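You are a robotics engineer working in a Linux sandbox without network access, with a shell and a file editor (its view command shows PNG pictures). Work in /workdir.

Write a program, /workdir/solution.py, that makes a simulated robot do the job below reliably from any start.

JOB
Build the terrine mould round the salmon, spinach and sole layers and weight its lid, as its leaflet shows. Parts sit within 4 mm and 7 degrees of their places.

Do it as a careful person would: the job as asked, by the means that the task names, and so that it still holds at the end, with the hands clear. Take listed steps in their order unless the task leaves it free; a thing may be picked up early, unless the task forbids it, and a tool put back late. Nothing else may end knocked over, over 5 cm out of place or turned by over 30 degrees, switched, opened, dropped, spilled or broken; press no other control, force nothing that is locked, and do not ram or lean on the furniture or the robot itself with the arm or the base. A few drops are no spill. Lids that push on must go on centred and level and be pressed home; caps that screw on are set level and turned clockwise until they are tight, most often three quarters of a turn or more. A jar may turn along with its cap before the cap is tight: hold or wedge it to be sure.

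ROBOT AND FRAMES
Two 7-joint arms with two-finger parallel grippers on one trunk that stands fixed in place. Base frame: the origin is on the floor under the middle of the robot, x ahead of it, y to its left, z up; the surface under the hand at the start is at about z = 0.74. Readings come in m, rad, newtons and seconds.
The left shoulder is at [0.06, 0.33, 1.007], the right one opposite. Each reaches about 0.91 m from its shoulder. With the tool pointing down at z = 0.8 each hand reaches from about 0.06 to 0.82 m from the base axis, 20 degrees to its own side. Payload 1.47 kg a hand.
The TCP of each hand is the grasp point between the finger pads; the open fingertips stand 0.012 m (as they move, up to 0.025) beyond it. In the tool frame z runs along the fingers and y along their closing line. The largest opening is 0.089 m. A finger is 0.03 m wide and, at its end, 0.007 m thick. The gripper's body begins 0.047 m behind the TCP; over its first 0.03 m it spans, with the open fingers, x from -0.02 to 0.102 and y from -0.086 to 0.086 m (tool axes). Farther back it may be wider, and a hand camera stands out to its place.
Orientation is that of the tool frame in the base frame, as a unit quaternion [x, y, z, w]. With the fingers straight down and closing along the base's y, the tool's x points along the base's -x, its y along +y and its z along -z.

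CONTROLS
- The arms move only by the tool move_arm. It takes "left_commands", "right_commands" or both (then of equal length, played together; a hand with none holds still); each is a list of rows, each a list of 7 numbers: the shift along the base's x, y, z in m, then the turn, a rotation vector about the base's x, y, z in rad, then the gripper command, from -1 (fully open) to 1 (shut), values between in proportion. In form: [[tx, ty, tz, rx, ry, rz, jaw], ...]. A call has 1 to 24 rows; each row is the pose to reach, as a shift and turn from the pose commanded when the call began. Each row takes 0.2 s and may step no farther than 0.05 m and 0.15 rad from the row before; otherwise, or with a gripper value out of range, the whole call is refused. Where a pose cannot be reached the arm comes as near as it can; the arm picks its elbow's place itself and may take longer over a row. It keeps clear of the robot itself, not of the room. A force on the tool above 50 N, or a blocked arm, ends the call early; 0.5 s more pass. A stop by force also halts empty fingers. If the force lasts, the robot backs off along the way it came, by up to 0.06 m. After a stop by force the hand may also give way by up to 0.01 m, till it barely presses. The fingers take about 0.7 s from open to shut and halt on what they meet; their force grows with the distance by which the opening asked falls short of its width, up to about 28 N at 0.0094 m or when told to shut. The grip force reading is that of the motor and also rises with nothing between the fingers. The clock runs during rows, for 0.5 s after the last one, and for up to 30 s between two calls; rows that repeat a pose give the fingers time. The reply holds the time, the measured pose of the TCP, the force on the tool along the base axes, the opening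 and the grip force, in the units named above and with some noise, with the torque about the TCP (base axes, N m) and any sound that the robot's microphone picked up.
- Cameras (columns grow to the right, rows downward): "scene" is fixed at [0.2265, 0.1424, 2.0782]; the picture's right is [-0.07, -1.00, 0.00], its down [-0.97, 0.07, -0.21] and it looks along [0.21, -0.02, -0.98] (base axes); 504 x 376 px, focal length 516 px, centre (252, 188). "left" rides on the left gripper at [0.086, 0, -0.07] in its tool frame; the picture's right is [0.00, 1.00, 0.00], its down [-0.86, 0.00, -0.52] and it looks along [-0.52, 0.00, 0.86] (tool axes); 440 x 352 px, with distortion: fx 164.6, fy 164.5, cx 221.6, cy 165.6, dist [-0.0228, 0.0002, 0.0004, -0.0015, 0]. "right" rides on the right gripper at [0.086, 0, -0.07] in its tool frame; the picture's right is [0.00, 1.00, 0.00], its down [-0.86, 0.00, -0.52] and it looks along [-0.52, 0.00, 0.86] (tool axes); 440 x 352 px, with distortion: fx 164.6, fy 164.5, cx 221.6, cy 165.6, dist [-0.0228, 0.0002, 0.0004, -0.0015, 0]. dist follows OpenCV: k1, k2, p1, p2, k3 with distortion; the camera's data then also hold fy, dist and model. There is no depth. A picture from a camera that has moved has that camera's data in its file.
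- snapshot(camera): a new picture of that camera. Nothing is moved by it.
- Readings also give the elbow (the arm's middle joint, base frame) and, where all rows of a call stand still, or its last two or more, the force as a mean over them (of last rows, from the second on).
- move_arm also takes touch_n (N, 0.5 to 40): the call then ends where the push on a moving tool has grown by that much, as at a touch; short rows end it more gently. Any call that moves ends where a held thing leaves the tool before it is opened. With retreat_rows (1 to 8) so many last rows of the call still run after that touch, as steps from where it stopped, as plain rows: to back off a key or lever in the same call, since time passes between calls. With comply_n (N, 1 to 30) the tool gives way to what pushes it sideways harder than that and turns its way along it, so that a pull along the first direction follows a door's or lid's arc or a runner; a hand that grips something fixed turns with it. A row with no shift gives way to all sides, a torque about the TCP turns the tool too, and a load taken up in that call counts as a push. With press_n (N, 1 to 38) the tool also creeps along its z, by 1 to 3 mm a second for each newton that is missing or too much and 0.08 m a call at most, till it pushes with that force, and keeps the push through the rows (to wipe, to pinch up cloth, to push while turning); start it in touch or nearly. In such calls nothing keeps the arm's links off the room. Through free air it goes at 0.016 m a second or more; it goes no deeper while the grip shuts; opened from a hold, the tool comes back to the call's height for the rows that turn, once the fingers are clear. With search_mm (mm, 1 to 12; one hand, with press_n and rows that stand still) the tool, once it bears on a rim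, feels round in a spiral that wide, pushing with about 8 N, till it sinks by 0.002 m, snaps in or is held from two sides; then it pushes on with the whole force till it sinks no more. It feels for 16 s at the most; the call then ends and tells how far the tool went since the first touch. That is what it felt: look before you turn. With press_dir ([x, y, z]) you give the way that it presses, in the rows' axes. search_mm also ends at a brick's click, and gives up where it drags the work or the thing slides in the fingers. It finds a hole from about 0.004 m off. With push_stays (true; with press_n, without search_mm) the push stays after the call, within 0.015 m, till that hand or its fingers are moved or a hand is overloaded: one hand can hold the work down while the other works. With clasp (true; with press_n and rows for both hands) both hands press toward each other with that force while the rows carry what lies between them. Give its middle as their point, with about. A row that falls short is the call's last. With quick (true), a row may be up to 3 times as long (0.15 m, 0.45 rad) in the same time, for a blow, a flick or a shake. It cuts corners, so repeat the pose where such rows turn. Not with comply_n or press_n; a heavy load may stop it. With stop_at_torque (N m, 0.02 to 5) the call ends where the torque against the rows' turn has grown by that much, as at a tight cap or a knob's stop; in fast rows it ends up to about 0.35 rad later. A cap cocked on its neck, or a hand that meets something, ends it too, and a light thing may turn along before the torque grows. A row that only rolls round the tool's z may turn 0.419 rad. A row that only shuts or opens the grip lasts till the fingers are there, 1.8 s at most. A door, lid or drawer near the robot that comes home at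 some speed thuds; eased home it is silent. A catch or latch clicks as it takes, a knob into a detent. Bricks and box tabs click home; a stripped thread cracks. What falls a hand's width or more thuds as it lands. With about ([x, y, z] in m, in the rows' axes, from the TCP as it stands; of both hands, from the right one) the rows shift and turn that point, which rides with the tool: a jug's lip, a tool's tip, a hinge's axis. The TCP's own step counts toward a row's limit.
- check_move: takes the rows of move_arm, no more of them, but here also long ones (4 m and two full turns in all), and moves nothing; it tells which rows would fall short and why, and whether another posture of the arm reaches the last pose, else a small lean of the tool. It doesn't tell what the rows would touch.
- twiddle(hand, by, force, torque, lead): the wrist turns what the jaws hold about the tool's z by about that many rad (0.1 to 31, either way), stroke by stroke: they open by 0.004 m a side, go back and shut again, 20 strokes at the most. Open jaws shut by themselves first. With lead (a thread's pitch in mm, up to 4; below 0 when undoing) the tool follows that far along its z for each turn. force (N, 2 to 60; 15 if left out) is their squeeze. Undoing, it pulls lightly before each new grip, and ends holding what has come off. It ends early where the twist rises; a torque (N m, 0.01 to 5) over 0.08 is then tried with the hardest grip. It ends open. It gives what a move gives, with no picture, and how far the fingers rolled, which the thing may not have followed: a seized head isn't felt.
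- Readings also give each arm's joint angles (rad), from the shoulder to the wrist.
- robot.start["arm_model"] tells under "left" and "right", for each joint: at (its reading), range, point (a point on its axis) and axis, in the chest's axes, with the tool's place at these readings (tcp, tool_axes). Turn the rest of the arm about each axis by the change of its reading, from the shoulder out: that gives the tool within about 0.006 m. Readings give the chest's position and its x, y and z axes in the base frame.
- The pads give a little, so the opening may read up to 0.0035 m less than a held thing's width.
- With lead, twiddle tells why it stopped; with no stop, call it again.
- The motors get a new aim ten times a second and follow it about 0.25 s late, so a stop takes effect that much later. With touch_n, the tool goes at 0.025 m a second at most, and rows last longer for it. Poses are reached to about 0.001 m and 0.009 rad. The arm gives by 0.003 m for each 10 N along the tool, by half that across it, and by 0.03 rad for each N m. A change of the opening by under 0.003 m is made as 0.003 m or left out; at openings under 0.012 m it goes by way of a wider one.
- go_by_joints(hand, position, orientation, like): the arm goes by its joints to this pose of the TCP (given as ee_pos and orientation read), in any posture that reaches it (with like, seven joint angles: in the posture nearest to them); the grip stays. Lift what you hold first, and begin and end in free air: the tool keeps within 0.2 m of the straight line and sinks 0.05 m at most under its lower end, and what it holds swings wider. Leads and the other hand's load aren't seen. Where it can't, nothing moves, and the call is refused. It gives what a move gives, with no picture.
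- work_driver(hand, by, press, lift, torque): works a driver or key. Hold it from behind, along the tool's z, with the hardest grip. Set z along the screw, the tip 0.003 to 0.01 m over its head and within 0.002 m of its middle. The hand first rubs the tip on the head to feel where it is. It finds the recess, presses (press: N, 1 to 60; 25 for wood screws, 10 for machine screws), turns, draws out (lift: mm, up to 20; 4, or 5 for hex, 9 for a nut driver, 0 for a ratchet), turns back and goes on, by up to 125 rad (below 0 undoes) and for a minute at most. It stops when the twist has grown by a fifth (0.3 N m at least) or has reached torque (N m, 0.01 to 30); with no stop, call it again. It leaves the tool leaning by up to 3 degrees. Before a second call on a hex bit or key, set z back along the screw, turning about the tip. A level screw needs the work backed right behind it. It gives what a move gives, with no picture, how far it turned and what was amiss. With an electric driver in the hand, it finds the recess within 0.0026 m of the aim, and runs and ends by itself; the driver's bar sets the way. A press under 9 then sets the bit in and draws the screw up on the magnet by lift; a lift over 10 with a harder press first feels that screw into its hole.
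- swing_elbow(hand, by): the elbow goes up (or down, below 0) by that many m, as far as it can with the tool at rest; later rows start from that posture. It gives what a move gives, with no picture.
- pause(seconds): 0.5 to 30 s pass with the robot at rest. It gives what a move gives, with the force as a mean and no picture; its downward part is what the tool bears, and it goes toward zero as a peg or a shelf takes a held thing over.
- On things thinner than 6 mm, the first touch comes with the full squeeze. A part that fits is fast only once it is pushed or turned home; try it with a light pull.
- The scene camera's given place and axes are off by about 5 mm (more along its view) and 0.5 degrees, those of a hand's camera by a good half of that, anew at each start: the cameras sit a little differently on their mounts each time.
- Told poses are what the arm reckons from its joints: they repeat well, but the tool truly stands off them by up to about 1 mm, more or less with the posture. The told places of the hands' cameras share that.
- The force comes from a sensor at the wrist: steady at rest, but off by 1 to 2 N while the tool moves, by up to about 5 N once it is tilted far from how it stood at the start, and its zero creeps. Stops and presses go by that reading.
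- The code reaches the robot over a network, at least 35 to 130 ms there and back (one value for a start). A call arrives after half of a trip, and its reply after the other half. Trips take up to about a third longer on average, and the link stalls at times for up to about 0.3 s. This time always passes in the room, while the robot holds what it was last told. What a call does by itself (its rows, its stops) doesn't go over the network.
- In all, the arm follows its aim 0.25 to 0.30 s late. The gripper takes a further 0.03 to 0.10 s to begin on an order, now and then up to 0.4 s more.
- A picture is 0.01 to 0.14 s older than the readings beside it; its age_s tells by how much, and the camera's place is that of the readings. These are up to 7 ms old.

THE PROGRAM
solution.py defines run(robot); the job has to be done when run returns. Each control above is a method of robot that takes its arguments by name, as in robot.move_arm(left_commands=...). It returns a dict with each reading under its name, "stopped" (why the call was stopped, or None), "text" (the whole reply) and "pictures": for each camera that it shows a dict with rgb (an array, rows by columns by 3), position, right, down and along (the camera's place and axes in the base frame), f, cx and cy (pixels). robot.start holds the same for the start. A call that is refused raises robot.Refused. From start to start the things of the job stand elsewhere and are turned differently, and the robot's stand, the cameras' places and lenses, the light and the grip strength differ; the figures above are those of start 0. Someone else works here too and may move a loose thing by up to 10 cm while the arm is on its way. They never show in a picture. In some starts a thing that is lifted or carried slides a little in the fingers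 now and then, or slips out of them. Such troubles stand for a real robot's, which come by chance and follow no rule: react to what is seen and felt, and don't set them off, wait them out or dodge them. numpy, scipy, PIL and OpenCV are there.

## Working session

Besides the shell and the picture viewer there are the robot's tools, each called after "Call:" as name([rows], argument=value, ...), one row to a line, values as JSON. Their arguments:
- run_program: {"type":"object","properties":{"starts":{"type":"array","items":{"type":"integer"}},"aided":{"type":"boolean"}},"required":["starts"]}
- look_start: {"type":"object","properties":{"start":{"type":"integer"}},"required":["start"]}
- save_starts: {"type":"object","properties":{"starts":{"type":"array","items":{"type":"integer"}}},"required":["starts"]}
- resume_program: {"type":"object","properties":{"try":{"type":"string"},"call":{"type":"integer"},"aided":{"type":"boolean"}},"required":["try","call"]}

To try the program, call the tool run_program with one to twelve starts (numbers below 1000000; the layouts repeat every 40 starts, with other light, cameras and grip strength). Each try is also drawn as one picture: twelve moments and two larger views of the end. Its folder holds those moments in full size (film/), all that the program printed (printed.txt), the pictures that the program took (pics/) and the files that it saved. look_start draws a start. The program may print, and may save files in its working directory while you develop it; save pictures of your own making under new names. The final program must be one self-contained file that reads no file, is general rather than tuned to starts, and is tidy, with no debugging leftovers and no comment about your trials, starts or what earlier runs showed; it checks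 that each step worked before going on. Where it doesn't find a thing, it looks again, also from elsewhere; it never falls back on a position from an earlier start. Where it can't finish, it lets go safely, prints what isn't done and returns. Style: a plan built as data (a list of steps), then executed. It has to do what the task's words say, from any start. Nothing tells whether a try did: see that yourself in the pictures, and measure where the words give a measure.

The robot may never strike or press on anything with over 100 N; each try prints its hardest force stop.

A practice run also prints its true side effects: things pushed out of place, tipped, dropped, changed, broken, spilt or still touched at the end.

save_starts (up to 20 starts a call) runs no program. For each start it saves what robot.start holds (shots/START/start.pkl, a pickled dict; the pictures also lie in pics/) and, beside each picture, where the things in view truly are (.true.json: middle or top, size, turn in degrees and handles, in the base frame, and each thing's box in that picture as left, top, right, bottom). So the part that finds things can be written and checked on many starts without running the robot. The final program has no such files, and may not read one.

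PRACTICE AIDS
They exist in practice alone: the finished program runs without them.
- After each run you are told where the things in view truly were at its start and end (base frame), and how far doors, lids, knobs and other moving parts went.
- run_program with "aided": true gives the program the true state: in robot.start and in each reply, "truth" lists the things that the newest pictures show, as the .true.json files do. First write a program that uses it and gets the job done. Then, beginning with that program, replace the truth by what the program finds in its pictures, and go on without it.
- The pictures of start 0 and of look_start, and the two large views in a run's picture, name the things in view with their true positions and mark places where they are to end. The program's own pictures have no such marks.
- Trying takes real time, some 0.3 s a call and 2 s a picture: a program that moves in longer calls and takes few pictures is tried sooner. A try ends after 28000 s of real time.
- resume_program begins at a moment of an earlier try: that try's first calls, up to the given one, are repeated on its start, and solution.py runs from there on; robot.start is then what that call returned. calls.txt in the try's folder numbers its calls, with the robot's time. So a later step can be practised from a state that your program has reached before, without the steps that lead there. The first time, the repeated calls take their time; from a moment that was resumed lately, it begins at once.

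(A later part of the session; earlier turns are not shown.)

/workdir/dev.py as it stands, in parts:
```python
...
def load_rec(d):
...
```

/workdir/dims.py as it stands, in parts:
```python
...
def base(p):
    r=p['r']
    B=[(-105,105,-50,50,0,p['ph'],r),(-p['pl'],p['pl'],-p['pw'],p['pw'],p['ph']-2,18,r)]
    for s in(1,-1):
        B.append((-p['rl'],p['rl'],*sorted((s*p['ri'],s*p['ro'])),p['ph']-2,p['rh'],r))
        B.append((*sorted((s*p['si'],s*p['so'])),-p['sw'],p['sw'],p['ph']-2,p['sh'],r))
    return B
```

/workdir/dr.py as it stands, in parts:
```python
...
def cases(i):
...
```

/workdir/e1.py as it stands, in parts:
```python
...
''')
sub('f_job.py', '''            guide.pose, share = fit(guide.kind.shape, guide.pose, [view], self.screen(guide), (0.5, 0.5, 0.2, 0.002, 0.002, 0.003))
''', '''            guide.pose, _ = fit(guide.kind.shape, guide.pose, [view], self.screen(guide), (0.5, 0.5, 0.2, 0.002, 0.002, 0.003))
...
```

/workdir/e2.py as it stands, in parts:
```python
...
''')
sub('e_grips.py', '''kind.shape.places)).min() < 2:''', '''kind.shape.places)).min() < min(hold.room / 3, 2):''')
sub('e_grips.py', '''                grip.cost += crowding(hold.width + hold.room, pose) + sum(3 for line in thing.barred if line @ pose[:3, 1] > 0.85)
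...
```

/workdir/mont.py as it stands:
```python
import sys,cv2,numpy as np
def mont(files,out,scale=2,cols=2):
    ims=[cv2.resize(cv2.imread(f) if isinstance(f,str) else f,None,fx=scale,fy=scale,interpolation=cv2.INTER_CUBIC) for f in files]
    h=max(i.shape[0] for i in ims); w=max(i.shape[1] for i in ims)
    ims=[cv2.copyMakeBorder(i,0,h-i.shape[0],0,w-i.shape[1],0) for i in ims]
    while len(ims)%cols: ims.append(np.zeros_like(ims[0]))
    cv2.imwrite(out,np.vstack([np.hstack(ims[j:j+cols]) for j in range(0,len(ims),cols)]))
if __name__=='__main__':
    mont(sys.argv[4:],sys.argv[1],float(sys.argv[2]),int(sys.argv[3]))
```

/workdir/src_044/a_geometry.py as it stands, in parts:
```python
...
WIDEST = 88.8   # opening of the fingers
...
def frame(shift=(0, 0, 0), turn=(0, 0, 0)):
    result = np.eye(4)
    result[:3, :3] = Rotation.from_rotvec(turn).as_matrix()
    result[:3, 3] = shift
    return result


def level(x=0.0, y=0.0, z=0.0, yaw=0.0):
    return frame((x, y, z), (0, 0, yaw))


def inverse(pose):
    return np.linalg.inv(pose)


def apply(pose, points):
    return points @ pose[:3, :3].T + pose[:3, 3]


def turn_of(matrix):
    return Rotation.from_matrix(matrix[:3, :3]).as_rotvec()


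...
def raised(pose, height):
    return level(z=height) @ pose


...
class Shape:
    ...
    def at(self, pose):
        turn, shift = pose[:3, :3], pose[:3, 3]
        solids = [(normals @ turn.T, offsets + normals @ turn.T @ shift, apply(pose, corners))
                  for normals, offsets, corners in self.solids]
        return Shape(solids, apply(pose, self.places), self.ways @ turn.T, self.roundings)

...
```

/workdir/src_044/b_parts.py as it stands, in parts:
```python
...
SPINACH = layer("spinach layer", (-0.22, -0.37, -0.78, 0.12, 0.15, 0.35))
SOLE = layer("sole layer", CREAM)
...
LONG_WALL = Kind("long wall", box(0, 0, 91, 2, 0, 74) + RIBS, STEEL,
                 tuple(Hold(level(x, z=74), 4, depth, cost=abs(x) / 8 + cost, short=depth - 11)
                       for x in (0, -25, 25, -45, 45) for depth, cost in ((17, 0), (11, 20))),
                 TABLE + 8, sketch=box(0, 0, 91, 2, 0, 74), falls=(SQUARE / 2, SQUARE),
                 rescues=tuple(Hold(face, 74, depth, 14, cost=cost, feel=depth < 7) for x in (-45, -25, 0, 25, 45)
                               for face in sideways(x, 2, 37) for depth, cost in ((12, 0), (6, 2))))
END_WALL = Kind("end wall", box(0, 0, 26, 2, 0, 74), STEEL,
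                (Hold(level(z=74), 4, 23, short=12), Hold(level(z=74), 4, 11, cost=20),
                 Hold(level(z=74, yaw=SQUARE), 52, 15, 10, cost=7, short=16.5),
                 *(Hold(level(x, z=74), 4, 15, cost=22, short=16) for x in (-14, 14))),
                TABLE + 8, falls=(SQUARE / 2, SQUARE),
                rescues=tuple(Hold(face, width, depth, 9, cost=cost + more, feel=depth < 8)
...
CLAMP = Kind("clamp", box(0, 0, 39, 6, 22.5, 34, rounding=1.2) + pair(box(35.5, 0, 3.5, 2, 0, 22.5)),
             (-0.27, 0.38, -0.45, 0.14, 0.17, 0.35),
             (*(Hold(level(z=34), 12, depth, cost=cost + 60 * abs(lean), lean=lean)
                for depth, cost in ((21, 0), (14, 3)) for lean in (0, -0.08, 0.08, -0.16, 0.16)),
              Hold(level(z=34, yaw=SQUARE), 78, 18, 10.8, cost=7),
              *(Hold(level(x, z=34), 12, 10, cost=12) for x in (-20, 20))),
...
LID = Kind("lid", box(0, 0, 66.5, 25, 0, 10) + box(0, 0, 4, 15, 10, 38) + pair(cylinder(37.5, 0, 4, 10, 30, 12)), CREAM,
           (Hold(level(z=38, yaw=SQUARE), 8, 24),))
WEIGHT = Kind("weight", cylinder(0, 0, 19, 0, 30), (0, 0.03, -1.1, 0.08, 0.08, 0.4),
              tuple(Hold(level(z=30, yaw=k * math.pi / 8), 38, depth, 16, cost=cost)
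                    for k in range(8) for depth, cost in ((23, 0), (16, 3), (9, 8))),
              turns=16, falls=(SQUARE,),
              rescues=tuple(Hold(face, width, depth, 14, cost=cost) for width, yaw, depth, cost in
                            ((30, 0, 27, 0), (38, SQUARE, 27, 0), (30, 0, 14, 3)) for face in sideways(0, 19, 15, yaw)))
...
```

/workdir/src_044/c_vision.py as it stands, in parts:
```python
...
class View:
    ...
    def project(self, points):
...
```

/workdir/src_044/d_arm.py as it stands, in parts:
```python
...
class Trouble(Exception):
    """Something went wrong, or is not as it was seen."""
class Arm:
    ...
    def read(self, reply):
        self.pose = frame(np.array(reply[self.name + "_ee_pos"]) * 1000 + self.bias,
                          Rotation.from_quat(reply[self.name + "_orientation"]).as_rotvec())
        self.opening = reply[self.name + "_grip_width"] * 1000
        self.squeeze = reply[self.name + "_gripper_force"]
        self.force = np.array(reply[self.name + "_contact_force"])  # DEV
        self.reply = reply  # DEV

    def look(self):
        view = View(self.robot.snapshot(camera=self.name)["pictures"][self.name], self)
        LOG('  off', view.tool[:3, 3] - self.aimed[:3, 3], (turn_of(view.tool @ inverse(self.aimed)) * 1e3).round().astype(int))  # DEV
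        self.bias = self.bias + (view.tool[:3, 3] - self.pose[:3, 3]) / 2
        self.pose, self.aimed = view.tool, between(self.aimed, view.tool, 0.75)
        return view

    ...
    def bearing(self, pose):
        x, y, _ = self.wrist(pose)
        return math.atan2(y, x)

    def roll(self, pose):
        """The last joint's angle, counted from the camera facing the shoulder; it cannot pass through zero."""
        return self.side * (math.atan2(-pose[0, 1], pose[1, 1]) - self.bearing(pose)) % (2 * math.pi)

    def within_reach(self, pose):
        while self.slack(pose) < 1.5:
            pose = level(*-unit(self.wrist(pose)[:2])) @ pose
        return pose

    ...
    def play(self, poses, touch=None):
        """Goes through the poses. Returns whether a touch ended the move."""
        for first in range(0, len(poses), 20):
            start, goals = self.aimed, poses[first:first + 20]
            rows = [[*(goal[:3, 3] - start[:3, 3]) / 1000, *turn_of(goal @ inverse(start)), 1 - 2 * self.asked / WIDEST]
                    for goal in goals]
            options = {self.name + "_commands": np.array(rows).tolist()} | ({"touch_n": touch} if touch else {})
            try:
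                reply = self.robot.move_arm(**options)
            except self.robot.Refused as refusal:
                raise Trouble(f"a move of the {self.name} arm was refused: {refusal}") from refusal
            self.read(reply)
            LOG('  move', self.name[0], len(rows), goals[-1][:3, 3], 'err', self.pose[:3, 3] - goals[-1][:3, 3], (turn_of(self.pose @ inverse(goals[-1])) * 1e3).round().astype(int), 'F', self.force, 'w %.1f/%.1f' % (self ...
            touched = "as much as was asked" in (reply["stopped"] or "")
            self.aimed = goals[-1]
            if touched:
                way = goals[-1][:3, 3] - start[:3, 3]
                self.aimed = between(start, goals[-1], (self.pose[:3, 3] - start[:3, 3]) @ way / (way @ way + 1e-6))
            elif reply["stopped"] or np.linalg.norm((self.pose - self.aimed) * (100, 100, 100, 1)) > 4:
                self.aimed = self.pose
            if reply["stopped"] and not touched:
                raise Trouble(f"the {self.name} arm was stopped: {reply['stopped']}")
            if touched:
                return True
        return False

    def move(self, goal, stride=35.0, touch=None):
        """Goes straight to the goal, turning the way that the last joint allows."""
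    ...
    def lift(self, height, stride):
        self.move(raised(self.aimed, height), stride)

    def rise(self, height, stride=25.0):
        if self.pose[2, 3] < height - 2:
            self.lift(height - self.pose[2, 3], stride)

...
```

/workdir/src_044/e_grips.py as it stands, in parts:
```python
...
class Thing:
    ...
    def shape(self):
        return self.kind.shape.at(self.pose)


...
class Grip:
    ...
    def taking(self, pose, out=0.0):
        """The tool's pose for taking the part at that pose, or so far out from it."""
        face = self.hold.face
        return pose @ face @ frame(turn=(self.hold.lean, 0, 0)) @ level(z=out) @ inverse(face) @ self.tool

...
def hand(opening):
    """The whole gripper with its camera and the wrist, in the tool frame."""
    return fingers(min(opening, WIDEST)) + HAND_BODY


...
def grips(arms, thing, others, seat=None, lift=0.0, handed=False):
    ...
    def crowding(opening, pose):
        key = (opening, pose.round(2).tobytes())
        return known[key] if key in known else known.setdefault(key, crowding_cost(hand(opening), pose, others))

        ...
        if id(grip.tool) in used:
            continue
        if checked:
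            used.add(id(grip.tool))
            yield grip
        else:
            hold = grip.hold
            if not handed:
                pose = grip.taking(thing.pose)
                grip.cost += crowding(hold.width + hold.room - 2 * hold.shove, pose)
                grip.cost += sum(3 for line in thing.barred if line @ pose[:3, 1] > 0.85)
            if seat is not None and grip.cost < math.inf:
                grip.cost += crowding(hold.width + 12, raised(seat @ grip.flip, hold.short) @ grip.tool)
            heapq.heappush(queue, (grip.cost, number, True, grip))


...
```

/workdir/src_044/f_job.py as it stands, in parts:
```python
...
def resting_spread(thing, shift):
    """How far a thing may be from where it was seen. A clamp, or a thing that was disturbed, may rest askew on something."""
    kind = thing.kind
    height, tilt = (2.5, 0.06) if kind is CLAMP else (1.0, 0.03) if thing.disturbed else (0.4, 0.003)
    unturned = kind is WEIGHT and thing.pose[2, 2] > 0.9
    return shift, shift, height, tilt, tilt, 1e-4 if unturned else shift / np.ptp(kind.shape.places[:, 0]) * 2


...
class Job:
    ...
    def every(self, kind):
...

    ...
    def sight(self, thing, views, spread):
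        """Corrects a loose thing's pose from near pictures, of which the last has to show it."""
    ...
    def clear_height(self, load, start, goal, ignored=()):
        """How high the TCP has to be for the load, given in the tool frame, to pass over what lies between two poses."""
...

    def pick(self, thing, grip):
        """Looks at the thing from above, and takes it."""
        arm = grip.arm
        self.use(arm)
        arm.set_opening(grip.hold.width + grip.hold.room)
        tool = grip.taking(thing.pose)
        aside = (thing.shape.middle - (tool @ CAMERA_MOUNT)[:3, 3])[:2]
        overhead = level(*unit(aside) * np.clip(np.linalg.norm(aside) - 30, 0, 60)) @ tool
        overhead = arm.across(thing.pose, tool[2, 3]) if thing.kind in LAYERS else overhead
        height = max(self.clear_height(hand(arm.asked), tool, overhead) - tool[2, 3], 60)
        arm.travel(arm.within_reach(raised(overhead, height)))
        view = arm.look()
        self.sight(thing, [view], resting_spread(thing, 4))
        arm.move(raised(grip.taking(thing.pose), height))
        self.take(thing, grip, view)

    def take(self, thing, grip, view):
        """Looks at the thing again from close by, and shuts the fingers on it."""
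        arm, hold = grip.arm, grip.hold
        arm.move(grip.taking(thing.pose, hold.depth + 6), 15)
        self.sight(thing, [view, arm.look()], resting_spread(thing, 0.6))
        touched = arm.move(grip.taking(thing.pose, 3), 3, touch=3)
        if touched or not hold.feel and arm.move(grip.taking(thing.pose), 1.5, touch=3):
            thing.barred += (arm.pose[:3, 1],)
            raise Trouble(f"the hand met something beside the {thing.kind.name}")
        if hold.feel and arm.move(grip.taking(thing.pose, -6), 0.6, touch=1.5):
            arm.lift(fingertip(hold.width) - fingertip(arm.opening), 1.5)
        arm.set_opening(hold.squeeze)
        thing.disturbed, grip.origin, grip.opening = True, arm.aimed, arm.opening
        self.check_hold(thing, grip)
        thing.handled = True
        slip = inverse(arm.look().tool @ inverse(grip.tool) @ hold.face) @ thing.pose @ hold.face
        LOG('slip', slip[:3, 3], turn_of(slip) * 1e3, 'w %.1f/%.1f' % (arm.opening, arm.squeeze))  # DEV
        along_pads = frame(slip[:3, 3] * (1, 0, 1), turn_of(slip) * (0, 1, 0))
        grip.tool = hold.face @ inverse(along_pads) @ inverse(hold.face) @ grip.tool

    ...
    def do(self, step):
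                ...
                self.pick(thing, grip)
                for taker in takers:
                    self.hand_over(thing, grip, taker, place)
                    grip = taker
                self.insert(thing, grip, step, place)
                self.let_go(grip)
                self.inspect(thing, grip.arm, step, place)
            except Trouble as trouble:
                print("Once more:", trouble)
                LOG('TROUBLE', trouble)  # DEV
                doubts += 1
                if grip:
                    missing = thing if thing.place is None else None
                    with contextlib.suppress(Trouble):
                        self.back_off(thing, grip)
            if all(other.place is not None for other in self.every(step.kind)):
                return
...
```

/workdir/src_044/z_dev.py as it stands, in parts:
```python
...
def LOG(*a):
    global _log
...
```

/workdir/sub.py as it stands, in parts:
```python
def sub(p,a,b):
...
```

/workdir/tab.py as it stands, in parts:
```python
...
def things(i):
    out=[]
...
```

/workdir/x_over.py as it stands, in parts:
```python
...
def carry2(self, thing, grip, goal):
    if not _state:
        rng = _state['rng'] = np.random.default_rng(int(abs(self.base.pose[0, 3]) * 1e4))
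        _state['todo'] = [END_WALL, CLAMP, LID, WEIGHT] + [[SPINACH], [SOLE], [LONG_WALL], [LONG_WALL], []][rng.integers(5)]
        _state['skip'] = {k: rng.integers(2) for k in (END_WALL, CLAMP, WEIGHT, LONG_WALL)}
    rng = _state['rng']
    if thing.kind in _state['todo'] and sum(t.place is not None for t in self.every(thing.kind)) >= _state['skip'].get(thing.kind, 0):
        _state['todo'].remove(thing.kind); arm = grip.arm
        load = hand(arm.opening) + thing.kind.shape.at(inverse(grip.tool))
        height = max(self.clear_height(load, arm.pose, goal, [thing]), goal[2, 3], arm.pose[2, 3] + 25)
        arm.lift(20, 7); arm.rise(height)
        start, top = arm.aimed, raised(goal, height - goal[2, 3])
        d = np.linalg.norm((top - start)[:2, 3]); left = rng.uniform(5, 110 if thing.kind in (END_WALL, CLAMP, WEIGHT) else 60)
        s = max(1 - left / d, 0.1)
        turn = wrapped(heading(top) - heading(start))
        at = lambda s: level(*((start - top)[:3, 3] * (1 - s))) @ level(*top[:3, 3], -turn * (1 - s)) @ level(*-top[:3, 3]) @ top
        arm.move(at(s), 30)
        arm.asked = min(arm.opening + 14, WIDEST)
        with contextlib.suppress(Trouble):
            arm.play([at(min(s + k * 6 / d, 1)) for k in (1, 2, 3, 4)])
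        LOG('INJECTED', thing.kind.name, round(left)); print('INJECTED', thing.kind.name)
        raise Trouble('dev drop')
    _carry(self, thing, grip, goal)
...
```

```bash
cd /workdir && python3 - <<'E'
from sub import sub
sub('f_job.py','''        arm.move(raised(grip.taking(thing.pose), height))
        self.take(thing, grip, view)
''','''        ready = grip.taking(thing.pose, grip.hold.depth + 6)
        arm.move(raised(ready, tool[2, 3] + height - ready[2, 3]))
        self.take(thing, grip, view)
''')
sub('f_job.py','''        arm.move(grip.taking(thing.pose, hold.depth + 6), 15)
        self.sight(thing, [view, arm.look()], resting_spread(thing, 0.6))
        touched = arm.move(grip.taking(thing.pose, 3), 3, touch=3)
        if touched or not hold.feel and arm.move(grip.taking(thing.pose), 1.5, touch=3):
            thing.barred += (arm.pose[:3, 1],)
            raise Trouble(f"the hand met something beside the {thing.kind.name}")
        if hold.feel and arm.move(grip.taking(thing.pose, -6), 0.6, touch=1.5):
''','''
        def approach(out, stride, touch):
            if arm.move(grip.taking(thing.pose, out), stride, touch):
                thing.barred += (arm.pose[:3, 1],)
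                raise Trouble(f"the hand met something beside the {thing.kind.name}")

        approach(hold.depth + 6, 10, 4)
        self.sight(thing, [view, arm.look()], resting_spread(thing, 0.6))
        approach(3, 3, 3)
        if not hold.feel:
            approach(0, 1.5, 3)
        elif arm.move(grip.taking(thing.pose, -6), 0.6, touch=1.5):
''')
sub('e_grips.py','''                grip.cost += crowding(hold.width + hold.room - 2 * hold.shove, pose)
''','''                outs = (0, hold.depth + 6) if (thing.pose @ hold.face)[2, 2] < 0.97 else (0,)
                grip.cost += max(crowding(hold.width + hold.room - 2 * hold.shove, grip.taking(thing.pose, out)) for out in outs)
''')
sub('e_grips.py','''                pose = grip.taking(thing.pose)
                outs''','''                outs''')
sub('e_grips.py','''if line @ pose[:3, 1] > 0.85)''','''if line @ grip.taking(thing.pose)[:3, 1] > 0.85)''')
E
cat > x_data.py <<'E'
_carry = Job.carry
_state = {'cases': [], 'truth': []}
def carry2(self, thing, grip, goal):
    if 'rng' not in _state:
        rng = _state['rng'] = np.random.default_rng(int(abs(self.base.pose[0, 3]) * 1e4))
        _state['todo'] = [END_WALL, END_WALL, CLAMP, WEIGHT, LONG_WALL] + [[SPINACH], [SOLE], [LID], [LID], [CLAMP]][rng.integers(5)]
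        _state['skip'] = {k: rng.integers(2) for k in (CLAMP, WEIGHT, LONG_WALL)}
    rng = _state['rng']
    if thing.kind in _state['todo'] and not thing.__dict__.get('dropped') and sum(t.place is not None for t in self.every(thing.kind)) >= _state['skip'].get(thing.kind, 0):
        _state['todo'].remove(thing.kind); arm = grip.arm; thing.dropped = True
        load = hand(arm.opening) + thing.kind.shape.at(inverse(grip.tool))
        height = max(self.clear_height(load, arm.pose, goal, [thing]), goal[2, 3], arm.pose[2, 3] + 25)
        arm.lift(20, 7); arm.rise(height)
        start, top = arm.aimed, raised(goal, height - goal[2, 3])
        d = np.linalg.norm((top - start)[:2, 3]); s = rng.uniform(0, 0.9)
        swing = arm.side * (arm.roll(top) - arm.roll(start)) + arm.bearing(top) - arm.bearing(start)
        lean = turn_of(level(yaw=-swing) @ top @ inverse(start)); shift = (top - start)[:3, 3]
        n = math.ceil(max(d / 30, (abs(swing) + np.linalg.norm(lean)) / 0.12, 1)); poses = []
        for share in np.arange(1, n + 1) / n:
            p = level(yaw=swing * share) @ frame(turn=lean * share) @ start; p[:3, 3] = start[:3, 3] + shift * share; poses.append(arm.within_reach(p))
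        k = int(s * n); poses = poses[:k + 3]
        while k > 16:
            arm.play(poses[:12]); poses = poses[12:]; k -= 12
        a = arm.aimed; poses += poses[-1:] * 2; wide = min(arm.opening + 12, WIDEST)
        rows = [[*(g[:3, 3] - a[:3, 3]) / 1000, *turn_of(g @ inverse(a)), 1 - 2 * (arm.asked if i < k else wide) / WIDEST] for i, g in enumerate(poses)]
        arm.read(arm.robot.move_arm(**{arm.name + '_commands': np.array(rows).tolist()})); arm.aimed = arm.pose; arm.asked = wide
        LOG('INJECTED', thing.kind.name, round(s, 2), round(d)); print('DROP', thing.kind.name, end='; ')
        raise Trouble('dev')
    _carry(self, thing, grip, goal)
Job.carry = carry2
_locate = Job.locate
def locate2(self, thing, views, area, ways):
    r = _locate(self, thing, views, area, ways)
    if thing.disturbed:
        import pickle
        truth = [t for v in views for t in (_state['truth'][v.id] or [])]
        _state['cases'].append(dict(index=self.things.index(thing), things=[(t.kind.name, t.pose, t.place) for t in self.things], handled=thing.handled, views=[v.id for v in views], first=[v.id for v in self.first_views], first_parts=_state['first'], mounts={a.name: a.mount for a in self.arms}, area=area, result=r, truth=truth))
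        pickle.dump(_state['cases'], open('cases.pkl', 'wb'))
        near = [t for t in truth if t['name'].endswith(thing.kind.name)]
        m = apply(r[1], thing.kind.shape.middle)
        if near:
            t = min(near, key=lambda t: np.linalg.norm(np.array(t['centre']) * 1e3 - m)); LOG('TRUTH', np.array(t['centre']) * 1e3, 'tilt', t['tilt'], 'err %.0f' % np.linalg.norm(np.array(t['centre']) * 1e3 - m))
    return r
Job.locate = locate2
_stock = Job.take_stock
def stock2(self):
    robot = self.arms[0].robot
    class R:
        def __getattr__(s, n): return getattr(robot, n)
        def snapshot(s, **k):
            r = robot.snapshot(**k); _state['truth'].append(r.get('truth')); return r
    for a in self.arms: a.robot = R()
    _stock(self); _state['first'] = [(t.kind.name, t.pose) for t in self.things]
Job.take_stock = stock2
_print = print
def print(*a, **k):
    if a and a[0] == 'Once more:': return
    _print(*a, **k)
E
python3 build.py x_data.py; grep -n "truth" x_drops.py | head -2; python3 - <<'E'
import pickle,glob
f=sorted(glob.glob('/workdir/runs/*/drops.pkl'))
print(len(f),f[:2]); d=pickle.load(open(f[0],'rb')); print(type(d[0]['truth'][0]), str(d[0]['truth'][0])[:200])
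E
```

```text
1411 lines
5:    truths = []
10:            r = snap(**k); truths.append(r.get('truth')); return r
10 ['/workdir/runs/017_start0/drops.pkl', '/workdir/runs/017_start1/drops.pkl']
<class 'list'> [{'name': 'mould base', 'centre': [0.581, 0.084, 0.749], 'size': [0.21, 0.1, 0.018], 'yaw': -94.0, 'tilt': 0, 'foot_top_z': [0.74, 0.758]}, {'name': 'long wall', 'centre': [0.608, 0.348, 0.785], 'size
```

Call:
run_program(starts=[270,271,272,273,274,275,276,277], aided=true)

```text
start 270: the program ran to its end; ended at 1226 s after 429 calls; force stops 0; side effects: none; picture: runs/045_start270/film.png
truly, at the start (base frame, m): mould base middle [0.655, -0.019, 0.749], turned -86.0 degrees; long wall middle [0.61, 0.261, 0.785], turned -84.0 degrees; end wall middle [0.558, 0.301, 0.785], turned -84.0 degrees; wall clamp middle [0.466, 0.29, 0.749], turned -152.0 degrees; long wall middle [0.658, 0.266, 0.785], turned -84.0 degrees; end wall middle [0.567, 0.211, 0.785], turned -84.0 degrees; wall clamp middle [0.746, 0.14, 0.757], turned -53.0 degrees; salmon layer middle [0.566, -0.278, 0.752], turned -92.0 degrees; spinach layer middle [0.644, -0.281, 0.752], turned -92.0 degrees; sole layer middle [0.488, -0.275, 0.752], turned -92.0 degrees; press lid middle [0.473, -0.05, 0.759], turned -65.0 degrees; press weight middle [0.755, -0.102, 0.755], turned 0.0 degrees; press weight middle [0.551, 0.069, 0.755], turned -150.0 degrees; fillet tray middle [0.566, -0.278, 0.744], turned -92.0 degrees; draining rack middle [0.586, 0.259, 0.75], turned -84.0 degrees; wire rack middle [0.506, 0.49, 0.755], turned -90.0 degrees
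truly, at the end (base frame, m): mould base middle [0.655, -0.019, 0.749], turned -86.0 degrees; long wall middle [0.592, 0.12, 0.76], turned -178.0 degrees; end wall middle [0.558, 0.301, 0.785], turned -84.0 degrees; wall clamp middle [0.466, 0.29, 0.749], turned -152.0 degrees; long wall middle [0.626, -0.021, 0.785], turned 94.0 degrees; end wall middle [0.567, 0.211, 0.785], turned -84.0 degrees; wall clamp middle [0.746, 0.14, 0.757], turned -53.0 degrees; salmon layer middle [0.655, -0.019, 0.766], turned -85.0 degrees; spinach layer middle [0.655, -0.019, 0.783], turned 95.0 degrees; sole layer middle [0.657, -0.025, 0.8], turned -87.0 degrees; press lid middle [0.473, -0.05, 0.759], turned -65.0 degrees; press weight middle [0.755, -0.102, 0.755], turned 0.0 degrees; press weight middle [0.552, 0.069, 0.755], turned -150.0 degrees; wire rack middle [0.506, 0.49, 0.755], turned -90.0 degrees; wood chip cup middle [0.474, 0.637, 0.75], turned -90.0 degrees; spirit burner middle [0.556, 0.637, 0.758], turned -90.0 degrees
DROP long wall; Stopped, as the long wall does not get to its place. Not done: long wall, end wall, clamp, lid, weight

start 271: the program ran to its end; ended at 1772 s after 638 calls; force stops 0; side effects: none; picture: runs/045_start271/film.png
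truly, at the start (base frame, m): mould base middle [0.588, -0.034, 0.749], turned -87.0 degrees; long wall middle [0.559, 0.233, 0.785], turned -93.0 degrees; end wall middle [0.514, 0.281, 0.785], turned -93.0 degrees; wall clamp middle [0.69, 0.167, 0.757], turned -31.0 degrees; long wall middle [0.607, 0.23, 0.785], turned -93.0 degrees; end wall middle [0.509, 0.191, 0.785], turned -93.0 degrees; wall clamp middle [0.384, 0.171, 0.757], turned -130.0 degrees; salmon layer middle [0.598, -0.269, 0.752], turned -97.0 degrees; spinach layer middle [0.675, -0.278, 0.752], turned -97.0 degrees; sole layer middle [0.52, -0.26, 0.752], turned -97.0 degrees; press lid middle [0.418, 0.025, 0.759], turned -68.0 degrees; press weight middle [0.715, 0.066, 0.755], turned 24.0 degrees; press weight middle [0.728, -0.068, 0.755], turned -125.0 degrees; draining rack middle [0.535, 0.234, 0.75], turned -93.0 degrees; fillet tray middle [0.598, -0.269, 0.744], turned -97.0 degrees; wire rack middle [0.456, 0.49, 0.755], turned -90.0 degrees
truly, at the end (base frame, m): mould base middle [0.588, -0.034, 0.749], turned -87.0 degrees; long wall middle [0.559, -0.035, 0.785], turned 93.0 degrees; end wall middle [0.646, 0.069, 0.751], turned -157.0 degrees; wall clamp middle [0.701, 0.167, 0.746], turned -24.0 degrees; long wall middle [0.617, -0.032, 0.785], turned -87.0 degrees; end wall middle [0.562, 0.073, 0.783], turned -138.0 degrees; wall clamp middle [0.384, 0.171, 0.757], turned -130.0 degrees; sole layer middle [0.588, -0.033, 0.8], turned -86.0 degrees; press lid middle [0.418, 0.025, 0.759], turned -68.0 degrees; press weight middle [0.715, 0.066, 0.755], turned 24.0 degrees; press weight middle [0.728, -0.068, 0.755], turned -125.0 degrees; wire rack middle [0.456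, 0.49, 0.755], turned -90.0 degrees; spirit burner middle [0.506, 0.637, 0.758], turned -90.0 degrees; drip plate middle [0.616, 0.495, 0.757], turned -90.0 degrees; draining rack middle [0.535, 0.234, 0.75], turned -93.0 degrees; fillet tray middle [0.598, -0.269, 0.744], turned -97.0 degrees
DROP long wall; DROP end wall; DROP end wall; Stopped, as the end wall does not get to its place. Not done: end wall, clamp, lid, weight

start 272: the program ran to its end; ended at 1851 s after 890 calls; force stops 0; side effects: none; picture: runs/045_start272/film.png
truly, at the start (base frame, m): mould base middle [0.542, -0.092, 0.749], turned -87.0 degrees; long wall middle [0.533, 0.173, 0.785], turned -84.0 degrees; end wall middle [0.481, 0.213, 0.785], turned -84.0 degrees; wall clamp middle [0.336, 0.154, 0.757], turned 132.0 degrees; long wall middle [0.581, 0.177, 0.785], turned -84.0 degrees; end wall middle [0.489, 0.123, 0.785], turned -84.0 degrees; wall clamp middle [0.645, -0.105, 0.757], turned 158.0 degrees; salmon layer middle [0.478, -0.316, 0.752], turned -92.0 degrees; spinach layer middle [0.556, -0.319, 0.752], turned -92.0 degrees; sole layer middle [0.4, -0.312, 0.752], turned -92.0 degrees; press lid middle [0.417, -0.077, 0.759], turned 72.0 degrees; press weight middle [0.666, -0.223, 0.755], turned 70.0 degrees; press weight middle [0.756, 0.104, 0.755], turned 13.0 degrees; fillet tray middle [0.478, -0.316, 0.744], turned -92.0 degrees; draining rack middle [0.509, 0.17, 0.75], turned -84.0 degrees; wire rack middle [0.406, 0.44, 0.755], turned -90.0 degrees
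truly, at the end (base frame, m): mould base middle [0.542, -0.092, 0.749], turned -87.0 degrees; long wall middle [0.513, -0.093, 0.785], turned -87.0 degrees; end wall middle [0.546, -0.166, 0.785], turned -177.0 degrees; wall clamp middle [0.545, -0.166, 0.817], turned -87.0 degrees; long wall middle [0.57, -0.09, 0.785], turned -87.0 degrees; end wall middle [0.538, -0.017, 0.785], turned -177.0 degrees; wall clamp middle [0.538, -0.017, 0.817], turned 93.0 degrees; press lid middle [0.541, -0.092, 0.827], turned 93.0 degrees; press weight middle [0.539, -0.054, 0.833], turned -39.0 degrees; press weight middle [0.543, -0.129, 0.833], turned 108.0 degrees; wire rack middle [0.406, 0.44, 0.755], turned -90.0 degrees; wood chip cup middle [0.374, 0.587, 0.75], turned -90.0 degrees; spirit burner middle [0.456, 0.587, 0.758], turned -90.0 degrees; drip plate middle [0.566, 0.445, 0.757], turned -90.0 degrees; fillet tray middle [0.478, -0.316, 0.744], turned -92.0 degrees; sardine tray middle [0.411, 0.723, 0.744], turned -90.0 degrees
DROP long wall; DROP end wall; DROP end wall; DROP clamp; DROP lid; DROP weight; The mould is built.

start 273: the program ran to its end; ended at 1172 s after 381 calls; force stops 0; side effects: none; picture: runs/045_start273/film.png
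truly, at the start (base frame, m): mould base middle [0.657, -0.145, 0.749], turned -40.0 degrees; long wall middle [0.62, 0.115, 0.785], turned -90.0 degrees; end wall middle [0.572, 0.16, 0.785], turned -90.0 degrees; wall clamp middle [0.727, 0.169, 0.757], turned -7.0 degrees; long wall middle [0.668, 0.115, 0.785], turned -90.0 degrees; end wall middle [0.572, 0.07, 0.785], turned -90.0 degrees; wall clamp middle [0.45, -0.017, 0.757], turned -37.0 degrees; salmon layer middle [0.675, -0.365, 0.752], turned -90.0 degrees; spinach layer middle [0.753, -0.364, 0.752], turned -90.0 degrees; sole layer middle [0.597, -0.365, 0.752], turned -90.0 degrees; press lid middle [0.472, -0.138, 0.759], turned 62.0 degrees; press weight middle [0.754, 0.07, 0.755], turned -146.0 degrees; press weight middle [0.743, 0.004, 0.755], turned -109.0 degrees; draining rack middle [0.596, 0.115, 0.75], turned -90.0 degrees; wire rack middle [0.506, 0.39, 0.755], turned -90.0 degrees; drip plate middle [0.666, 0.395, 0.757], turned -90.0 degrees
truly, at the end (base frame, m): mould base middle [0.657, -0.145, 0.749], turned -40.0 degrees; long wall middle [0.682, -0.084, 0.757], turned 140.0 degrees; end wall middle [0.572, 0.16, 0.785], turned -90.0 degrees; wall clamp middle [0.727, 0.169, 0.757], turned -7.0 degrees; long wall middle [0.668, 0.115, 0.785], turned -90.0 degrees; end wall middle [0.572, 0.07, 0.785], turned -90.0 degrees; wall clamp middle [0.45, -0.017, 0.757], turned -37.0 degrees; salmon layer middle [0.657, -0.145, 0.766], turned 139.0 degrees; spinach layer middle [0.657, -0.145, 0.783], turned -40.0 degrees; sole layer middle [0.654, -0.148, 0.8], turned -38.0 degrees; press lid middle [0.472, -0.138, 0.759], turned 62.0 degrees; press weight middle [0.754,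 0.07, 0.755], turned -146.0 degrees; press weight middle [0.743, 0.004, 0.755], turned -109.0 degrees; wood chip cup middle [0.474, 0.537, 0.75], turned -90.0 degrees; wire rack middle [0.506, 0.39, 0.755], turned -90.0 degrees; spirit burner middle [0.556, 0.537, 0.758], turned -90.0 degrees
DROP spinach layer; DROP long wall; Stopped, as the long wall does not get to its place. Not done: long wall, end wall, clamp, lid, weight

start 274: the program ran to its end; ended at 2082 s after 1030 calls; force stops 0; side effects: none; picture: runs/045_start274/film.png
truly, at the start (base frame, m): mould base middle [0.534, 0.002, 0.749], turned -88.0 degrees; long wall middle [0.589, 0.262, 0.785], turned -100.0 degrees; end wall middle [0.55, 0.315, 0.785], turned -100.0 degrees; wall clamp middle [0.407, 0.324, 0.757], turned -32.0 degrees; long wall middle [0.636, 0.254, 0.785], turned -100.0 degrees; end wall middle [0.534, 0.227, 0.785], turned -100.0 degrees; wall clamp middle [0.419, 0.127, 0.757], turned -175.0 degrees; salmon layer middle [0.518, -0.227, 0.752], turned -87.0 degrees; spinach layer middle [0.596, -0.223, 0.752], turned -87.0 degrees; sole layer middle [0.44, -0.23, 0.752], turned -87.0 degrees; press lid middle [0.396, -0.011, 0.759], turned -141.0 degrees; press weight middle [0.683, 0.056, 0.755], turned -124.0 degrees; press weight middle [0.66, -0.012, 0.755], turned -173.0 degrees; draining rack middle [0.565, 0.267, 0.75], turned -100.0 degrees; fillet tray middle [0.518, -0.227, 0.744], turned -87.0 degrees
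truly, at the end (base frame, m): mould base middle [0.534, 0.002, 0.749], turned -88.0 degrees; long wall middle [0.536, 0.065, 0.773], turned -178.0 degrees; end wall middle [0.549, 0.315, 0.785], turned -100.0 degrees; wall clamp middle [0.407, 0.324, 0.757], turned -32.0 degrees; long wall middle [0.636, 0.253, 0.785], turned -100.0 degrees; end wall middle [0.533, 0.227, 0.785], turned -100.0 degrees; wall clamp middle [0.419, 0.127, 0.757], turned -175.0 degrees; salmon layer middle [0.535, -0.009, 0.766], turned -88.0 degrees; sole layer middle [0.536, -0.036, 0.8], turned -89.0 degrees; press lid middle [0.396, -0.011, 0.759], turned -141.0 degrees; press weight middle [0.683, 0.056, 0.755], turned -124.0 degrees; press weight middle [0.66, -0.012, 0.755], turned -173.0 degrees; drip plate middle [0.566, 0.545, 0.757], turned -90.0 degrees; press ram middle [0.561, -0.678, 0.789], turned -90.0 degrees; draining rack middle [0.565, 0.267, 0.75], turned -100.0 degrees; fillet tray middle [0.518, -0.227, 0.744], turned -87.0 degrees
DROP long wall; Stopped, as the long wall does not get to its place. Not done: long wall, end wall, clamp, lid, weight

start 275: the program ran to its end; ended at 1414 s after 701 calls; force stops 0; side effects: none; picture: runs/045_start275/film.png
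truly, at the start (base frame, m): mould base middle [0.499, -0.14, 0.749], turned -88.0 degrees; long wall middle [0.491, 0.103, 0.785], turned -87.0 degrees; end wall middle [0.441, 0.145, 0.785], turned -87.0 degrees; wall clamp middle [0.409, 0.238, 0.757], turned 106.0 degrees; long wall middle [0.539, 0.105, 0.785], turned -87.0 degrees; end wall middle [0.446, 0.055, 0.785], turned -87.0 degrees; wall clamp middle [0.349, 0.053, 0.761], turned 130.0 degrees; salmon layer middle [0.532, -0.377, 0.752], turned -88.0 degrees; spinach layer middle [0.61, -0.374, 0.752], turned -88.0 degrees; sole layer middle [0.454, -0.38, 0.752], turned -88.0 degrees; press lid middle [0.366, -0.189, 0.759], turned -76.0 degrees; press weight middle [0.7, -0.176, 0.755], turned 170.0 degrees; press weight middle [0.59, -0.043, 0.755], turned -84.0 degrees; draining rack middle [0.467, 0.101, 0.75], turned -87.0 degrees; fillet tray middle [0.532, -0.377, 0.744], turned -88.0 degrees; wire rack middle [0.406, 0.39, 0.755], turned -90.0 degrees
truly, at the end (base frame, m): mould base middle [0.499, -0.14, 0.749], turned -88.0 degrees; long wall middle [0.47, -0.141, 0.785], turned -89.0 degrees; end wall middle [0.498, -0.065, 0.785], turned 1.0 degrees; wall clamp middle [0.502, -0.214, 0.817], turned 92.0 degrees; long wall middle [0.528, -0.14, 0.785], turned -88.0 degrees; end wall middle [0.501, -0.214, 0.785], turned -178.0 degrees; wall clamp middle [0.497, -0.066, 0.817], turned -88.0 degrees; press lid middle [0.501, -0.142, 0.827], turned -88.0 degrees; press weight middle [0.502, -0.18, 0.833], turned -4.0 degrees; press weight middle [0.499, -0.105, 0.833], turned -62.0 degrees; wood chip cup middle [0.374, 0.537, 0.75], turned -90.0 degrees; wire rack middle [0.406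, 0.39, 0.755], turned -90.0 degrees; spirit burner middle [0.456, 0.537, 0.758], turned -90.0 degrees; fillet tray middle [0.532, -0.377, 0.744], turned -88.0 degrees; drip plate middle [0.566, 0.395, 0.757], turned -90.0 degrees; sardine tray middle [0.411, 0.673, 0.744], turned -90.0 degrees
DROP sole layer; DROP long wall; DROP end wall; DROP end wall; DROP clamp; DROP weight; The mould is built.

start 276: the program ran to its end; ended at 1115 s after 384 calls; force stops 0; side effects: none; picture: runs/045_start276/film.png
truly, at the start (base frame, m): mould base middle [0.609, -0.024, 0.749], turned -92.0 degrees; long wall middle [0.648, 0.24, 0.785], turned -92.0 degrees; end wall middle [0.602, 0.287, 0.785], turned -92.0 degrees; wall clamp middle [0.466, 0.104, 0.757], turned -29.0 degrees; long wall middle [0.696, 0.239, 0.785], turned -92.0 degrees; end wall middle [0.599, 0.197, 0.785], turned -92.0 degrees; wall clamp middle [0.463, 0.245, 0.757], turned -164.0 degrees; salmon layer middle [0.654, -0.258, 0.752], turned -85.0 degrees; spinach layer middle [0.731, -0.251, 0.752], turned -85.0 degrees; sole layer middle [0.576, -0.265, 0.752], turned -85.0 degrees; press lid middle [0.481, -0.037, 0.759], turned 91.0 degrees; press weight middle [0.809, 0.152, 0.755], turned 13.0 degrees; press weight middle [0.706, -0.113, 0.755], turned -114.0 degrees; draining rack middle [0.624, 0.241, 0.75], turned -92.0 degrees; fillet tray middle [0.654, -0.258, 0.744], turned -85.0 degrees
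truly, at the end (base frame, m): mould base middle [0.609, -0.024, 0.749], turned -92.0 degrees; long wall middle [0.579, -0.024, 0.785], turned 88.0 degrees; end wall middle [0.601, 0.287, 0.785], turned -92.0 degrees; wall clamp middle [0.466, 0.104, 0.757], turned -29.0 degrees; long wall middle [0.673, 0.008, 0.756], turned -89.0 degrees; end wall middle [0.599, 0.197, 0.785], turned -92.0 degrees; wall clamp middle [0.463, 0.245, 0.757], turned -164.0 degrees; salmon layer middle [0.609, -0.025, 0.766], turned -92.0 degrees; spinach layer middle [0.609, -0.025, 0.783], turned 89.0 degrees; sole layer middle [0.608, -0.029, 0.8], turned -89.0 degrees; press lid middle [0.481, -0.037, 0.759], turned 91.0 degrees; press weight middle [0.809, 0.152, 0.755], turned 13.0 degrees; press weight middle [0.706, -0.113, 0.755], turned -114.0 degrees; wire rack middle [0.506, 0.49, 0.755], turned -90.0 degrees; drip plate middle [0.666, 0.495, 0.757], turned -90.0 degrees; draining rack middle [0.624, 0.241, 0.75], turned -92.0 degrees
DROP long wall; Stopped, as the long wall does not get to its place. Not done: long wall, end wall, clamp, lid, weight

start 277: the program ran to its end; ended at 2460 s after 1005 calls; force stops 0; side effects: none; picture: runs/045_start277/film.png
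truly, at the start (base frame, m): mould base middle [0.649, 0.039, 0.749], turned -88.0 degrees; long wall middle [0.62, 0.265, 0.785], turned -90.0 degrees; end wall middle [0.572, 0.31, 0.785], turned -90.0 degrees; wall clamp middle [0.438, 0.149, 0.757], turned 168.0 degrees; long wall middle [0.668, 0.265, 0.785], turned -90.0 degrees; end wall middle [0.572, 0.22, 0.785], turned -90.0 degrees; wall clamp middle [0.741, 0.166, 0.757], turned 163.0 degrees; salmon layer middle [0.566, -0.208, 0.752], turned -81.0 degrees; spinach layer middle [0.643, -0.196, 0.752], turned -81.0 degrees; sole layer middle [0.489, -0.22, 0.752], turned -81.0 degrees; press lid middle [0.53, 0.027, 0.759], turned 110.0 degrees; press weight middle [0.77, -0.103, 0.755], turned -95.0 degrees; press weight middle [0.773, 0.02, 0.755], turned -29.0 degrees; draining rack middle [0.596, 0.265, 0.75], turned -90.0 degrees; fillet tray middle [0.566, -0.208, 0.744], turned -81.0 degrees
truly, at the end (base frame, m): mould base middle [0.649, 0.039, 0.749], turned -88.0 degrees; long wall middle [0.619, 0.038, 0.785], turned 92.0 degrees; wall clamp middle [0.651, -0.036, 0.817], turned -88.0 degrees; long wall middle [0.678, 0.039, 0.785], turned 91.0 degrees; end wall middle [0.651, -0.035, 0.785], turned -178.0 degrees; wall clamp middle [0.646, 0.114, 0.817], turned -88.0 degrees; sole layer middle [0.65, 0.039, 0.8], turned -87.0 degrees; press lid middle [0.648, 0.053, 0.85], turned 77.0 degrees; press weight middle [0.659, -0.008, 0.831], turned 15.0 degrees; press weight middle [0.773, 0.02, 0.755], turned -29.0 degrees; wire rack middle [0.506, 0.54, 0.755], turned -90.0 degrees; wood chip cup middle [0.474, 0.687, 0.75], turned -90.0 degrees; draining rack middle [0.592, 0.266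, 0.75], turned -90.0 degrees; drip plate middle [0.666, 0.545, 0.757], turned -90.0 degrees; fillet tray middle [0.566, -0.208, 0.744], turned -81.0 degrees; press ram middle [0.661, -0.678, 0.789], turned -90.0 degrees
DROP long wall; DROP end wall; DROP end wall; DROP clamp; DROP weight; Stopped, as the weight does not get to its place. Not done: weight
```

```bash
cd /workdir && cat > lg2.py <<'E'
import sys,re
for s in sys.argv[2:]:
    L=open(f'/workdir/runs/{sys.argv[1]}_start{s}/log.txt').read().splitlines()
    print('==',s); on=False; last=None; n=0
    for l in L:
        if l.startswith('INJECTED') or l.startswith('TROUBLE'): on=True
        if on and l.startswith(('TROUBLE','INJECTED','CHOOSE','locate','TRUTH','settled','INSPECT')):
            l=re.sub(r'\s+',' ',l).replace('CHOOSE','CH').replace('TROUBLE','!!').replace('[ ','[').replace(' ]',']')
            l=re.sub(r'(\d)\.\d*(?=[ \]])',r'\1',l) if l.startswith(('CH','TRUTH')) else re.sub(r'(\d\d\d)\.\d*(?=[ \]])',r'\1',l)
            if l=='!! dev': continue
            print(l[:125]); n+=1
            if n>=int(__import__('os').environ.get('N',14)): break
E
python3 lg2.py 045 270 273 276 274
python3 mont.py v/a.png 1.5 2 $(for s in 270 273 276 274; do ls runs/045_start$s/pics/*_left.png runs/045_start$s/pics/*_right.png | sort -t/ -k4 | tail -7 | head -1; done)
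```

```text
== 270
!! the right arm was stopped: stopped in row 4 (right hand): the held thing left the tool; the commanded pose is now the meas
locate salmon layer [566 -277 754] tilt 2 87 0.69
TRUTH [567 -278 752] tilt 0 err 2
settled 744 3.0
CH salmon layer [566 -277 744] [0 0 18] right cost 0 tilt 0 depth 14 room 13 0 lean 0 at [0 0 17]
INSPECT salmon layer 0.79 [0.4 0.1 0.2 2.2] 0.0 1.39/0.96
CH spinach layer [644 -280 744] [0 0 35] right cost 3 tilt 0 depth 14 room 13 0 lean 0 at [0 0 17]
!! the spinach layer is not where it was
locate spinach layer [582 -269 753] tilt 0 84 0.63
TRUTH [582 -269 752] tilt 0 err 1
settled 744 0.7
CH spinach layer [582 -269 744] [0 0 35] right cost 3 tilt -5 depth 14 room 13 0 lean 0 at [0 0 17]
!! the right arm was stopped: stopped in row 4 (right hand): the held thing left the tool; the commanded pose is now the meas
locate spinach layer [582 -268 752] tilt 7 84 0.72
== 273
!! the spinach layer is not where it was
locate spinach layer [675 -368 751] tilt 1 94 0.71
TRUTH [676 -369 752] tilt 0 err 0
settled 744 1.6
CH spinach layer [675 -368 744] [0 0 35] right cost 3 tilt -5 depth 14 room 13 0 lean 0 at [0 0 17]
INJECTED spinach layer 0.41 225
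locate spinach layer [657 -292 756] tilt 3 113 0.67
TRUTH [657 -292 757] tilt 3 err 1
CH spinach layer [657 -292 748] [0 0 35] right cost 4 tilt -15 depth 14 room 4 0 lean 0 at [0 0 17]
INSPECT spinach layer 0.78 [-0.7 -0.8 -0.2 2.] 0.0 1.48/0.94
CH sole layer [598 -366 744] [0 0 52] right cost 0 tilt 0 depth 14 room 13 0 lean 0 at [0 0 17]
INSPECT sole layer 0.66 [0.4 -0. -0.7 2.5] 0.0 1.08/0.56
CH long wall [619 112 748] [0 -29 8] right cost 1 tilt 10 depth 17 room 20 0 lean 0 at [0 0 74]
INJECTED long wall 0.81 240
== 276
INJECTED long wall 0.21 270
locate long wall [715 179 756] tilt 109 80 0.51
TRUTH [715 180 758] tilt 110 err 1
CH long wall [649 239 747] [0 29 8] left cost 0 tilt 0 depth 17 room 20 0 lean 0 at [0 0 74]
INSPECT long wall 0.66 [0.5 -0.2 -0.4 6.5] top -0.5 0.0 1.06/0.59
CH long wall [680 186 770] [0 -29 8] right cost 29 tilt 55 depth 6 room 14 0 lean 0 at [-45 2 37]
CH long wall [680 186 770] [0 -29 8] left cost 3 tilt 0 depth 17 room 20 0 lean 0 at [0 0 74]
!! the long wall is not in the fingers
locate long wall [738 183 755] tilt 104 65 0.51
TRUTH [738 184 754] tilt 104 err 2
CH long wall [706 198 764] [0 -29 8] right cost 20 tilt 40 depth 6 room 14 0 lean 0 at [-45 2 37]
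CH long wall [706 198 764] [0 -29 8] left cost 3 tilt 0 depth 17 room 20 0 lean 0 at [0 0 74]
!! the long wall is not in the fingers
locate long wall [674 35.1 764] tilt 90 90 0.23
== 274
INJECTED long wall 0.62 274
locate long wall [539 77. 782] tilt 17 1 0.54
TRUTH [538 76 784] tilt 18 err 2
CH long wall [637 253 748] [0 29 8] left cost 1 tilt 0 depth 17 room 20 0 lean 0 at [0 0 74]
!! the long wall does not go in
locate long wall [637 255 785] tilt 0 80 0.53
TRUTH [636 254 785] tilt 0 err 2
CH long wall [637 255 748] [0 -29 8] left cost 1 tilt 0 depth 17 room 20 0 lean 0 at [0 0 74]
!! the long wall does not go in
locate long wall [637 255 785] tilt 0 80 0.52
TRUTH [636 255 785] tilt 0 err 1
locate long wall [299 404 776] tilt 1 89 0.35
TRUTH [636 255 785] tilt 0 err 369
locate long wall [305 522 785] tilt 11 90 0.23
```

```bash
cd /workdir && sed -i "s/if l.startswith('INJECTED') or l.startswith('TROUBLE'): on=True/if l.startswith('INJECTED') and (__import__('os').environ.get('K','') in l): on=True/" lg2.py && K="long wall" N=13 python3 lg2.py 045 270 273 | grep -v "cost 3 tilt 0"; python3 - <<'E'
import cv2,numpy as np
ims=[]
for s in (270,273,276,274,271,277):
    im=cv2.imread(f'/workdir/runs/045_start{s}/film/'+sorted(__import__('os').listdir(f'/workdir/runs/045_start{s}/film'))[-1]); ims.append(im)
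print(sorted(__import__('os').listdir(f'/workdir/runs/045_start{s}/film')), im.shape)
import pickle
from dev import *
ims=[]
for s in (270,273,276,274,271,277):
    V,F=load_rec(f'045_start{s}'); C=pickle.load(open(f'runs/045_start{s}/cases.pkl','rb'))
    c=[c for c in C if len(c['views'])==3 and np.linalg.norm(apply(c['result'][1],np.array([0,0,37]))[:2]-c['things'][0][1][:2,3])<200][-1]
    v=V[c['views'][1]]; p=(v.project(c['things'][0][1][:3,3]+(0,40,30))).astype(int)
    im=cv2.copyMakeBorder(v.image[...,::-1].astype(np.uint8),110,110,110,110,0)[p[1]:p[1]+220,p[0]:p[0]+220]; ims.append(im)
mont(ims,'v/a.png',2,3)
E
```

```text
== 270
INJECTED long wall 0.72 283
locate long wall [593 119 758] tilt 107 -178 0.45
TRUTH [592 120 760] tilt 72 err 2
CH long wall [657 265 748] [0 29 8] left cost 1 tilt 0 depth 17 room 20 0 lean 0 at [0 0 74]
INSPECT long wall 0.75 [0.1 0.5 -0.8 6.5] top -0.0 0.0 1.32/0.83
!! no grip takes the long wall to its place
locate long wall [593 119 758] tilt 107 -178 0.47
TRUTH [592 120 760] tilt 72 err 2
!! no grip takes the long wall to its place
locate long wall [594 119 759] tilt 108 -178 0.49
TRUTH [592 120 760] tilt 72 err 2
locate long wall [593 117 752] tilt 87 2 0.39
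TRUTH [592 120 760] tilt 72 err 8
== 273
INJECTED long wall 0.81 240
locate long wall [682 -84.5 755] tilt 107 140 0.48
TRUTH [682 -84 757] tilt 72 err 2
!! no grip takes the long wall to its place
locate long wall [682 -84.4 755] tilt 107 140 0.49
TRUTH [682 -84 757] tilt 72 err 2
!! no grip takes the long wall to its place
locate long wall [682 -84.6 755] tilt 107 140 0.49
TRUTH [682 -84 757] tilt 72 err 2
locate long wall [681 -86.1 746] tilt 91 140 0.31
TRUTH [682 -84 757] tilt 72 err 11
locate long wall [682 -84.6 755] tilt 107 140 0.5
TRUTH [682 -84 757] tilt 72 err 2
['00_0s.png', '01_57s.png', '02_123s.png', '03_197s.png', '04_283s.png', '05_506s.png', '06_745s.png', '07_1130s.png', '08_1348s.png', '09_1677s.png', '10_1999s.png', '11_2460s.png'] (400, 640, 3)Traceback (most recent call last):
  File "<stdin>", line 14, in <module>
  File "/workdir/mont.py", line 3, in mont
    ims=[cv2.resize(cv2.imread(f) if isinstance(f,str) else f,None,fx=scale,fy=scale,interpolation=cv2.INTER_CUBIC) for f in files]
         ~~~~~~~~~~^^^^^^^^^^^^^^^^^^^^^^^^^^^^^^^^^^^^^^^^^^^^^^^^^^^^^^^^^^^^^^^^^^^^^^^^^^^^^^^^^^^^^^^^^^^^^^^^
cv2.error: OpenCV(4.12.0) /io/opencv/modules/imgproc/src/resize.cpp:4208: error: (-215:Assertion failed) !ssize.empty() in function 'resize'
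```

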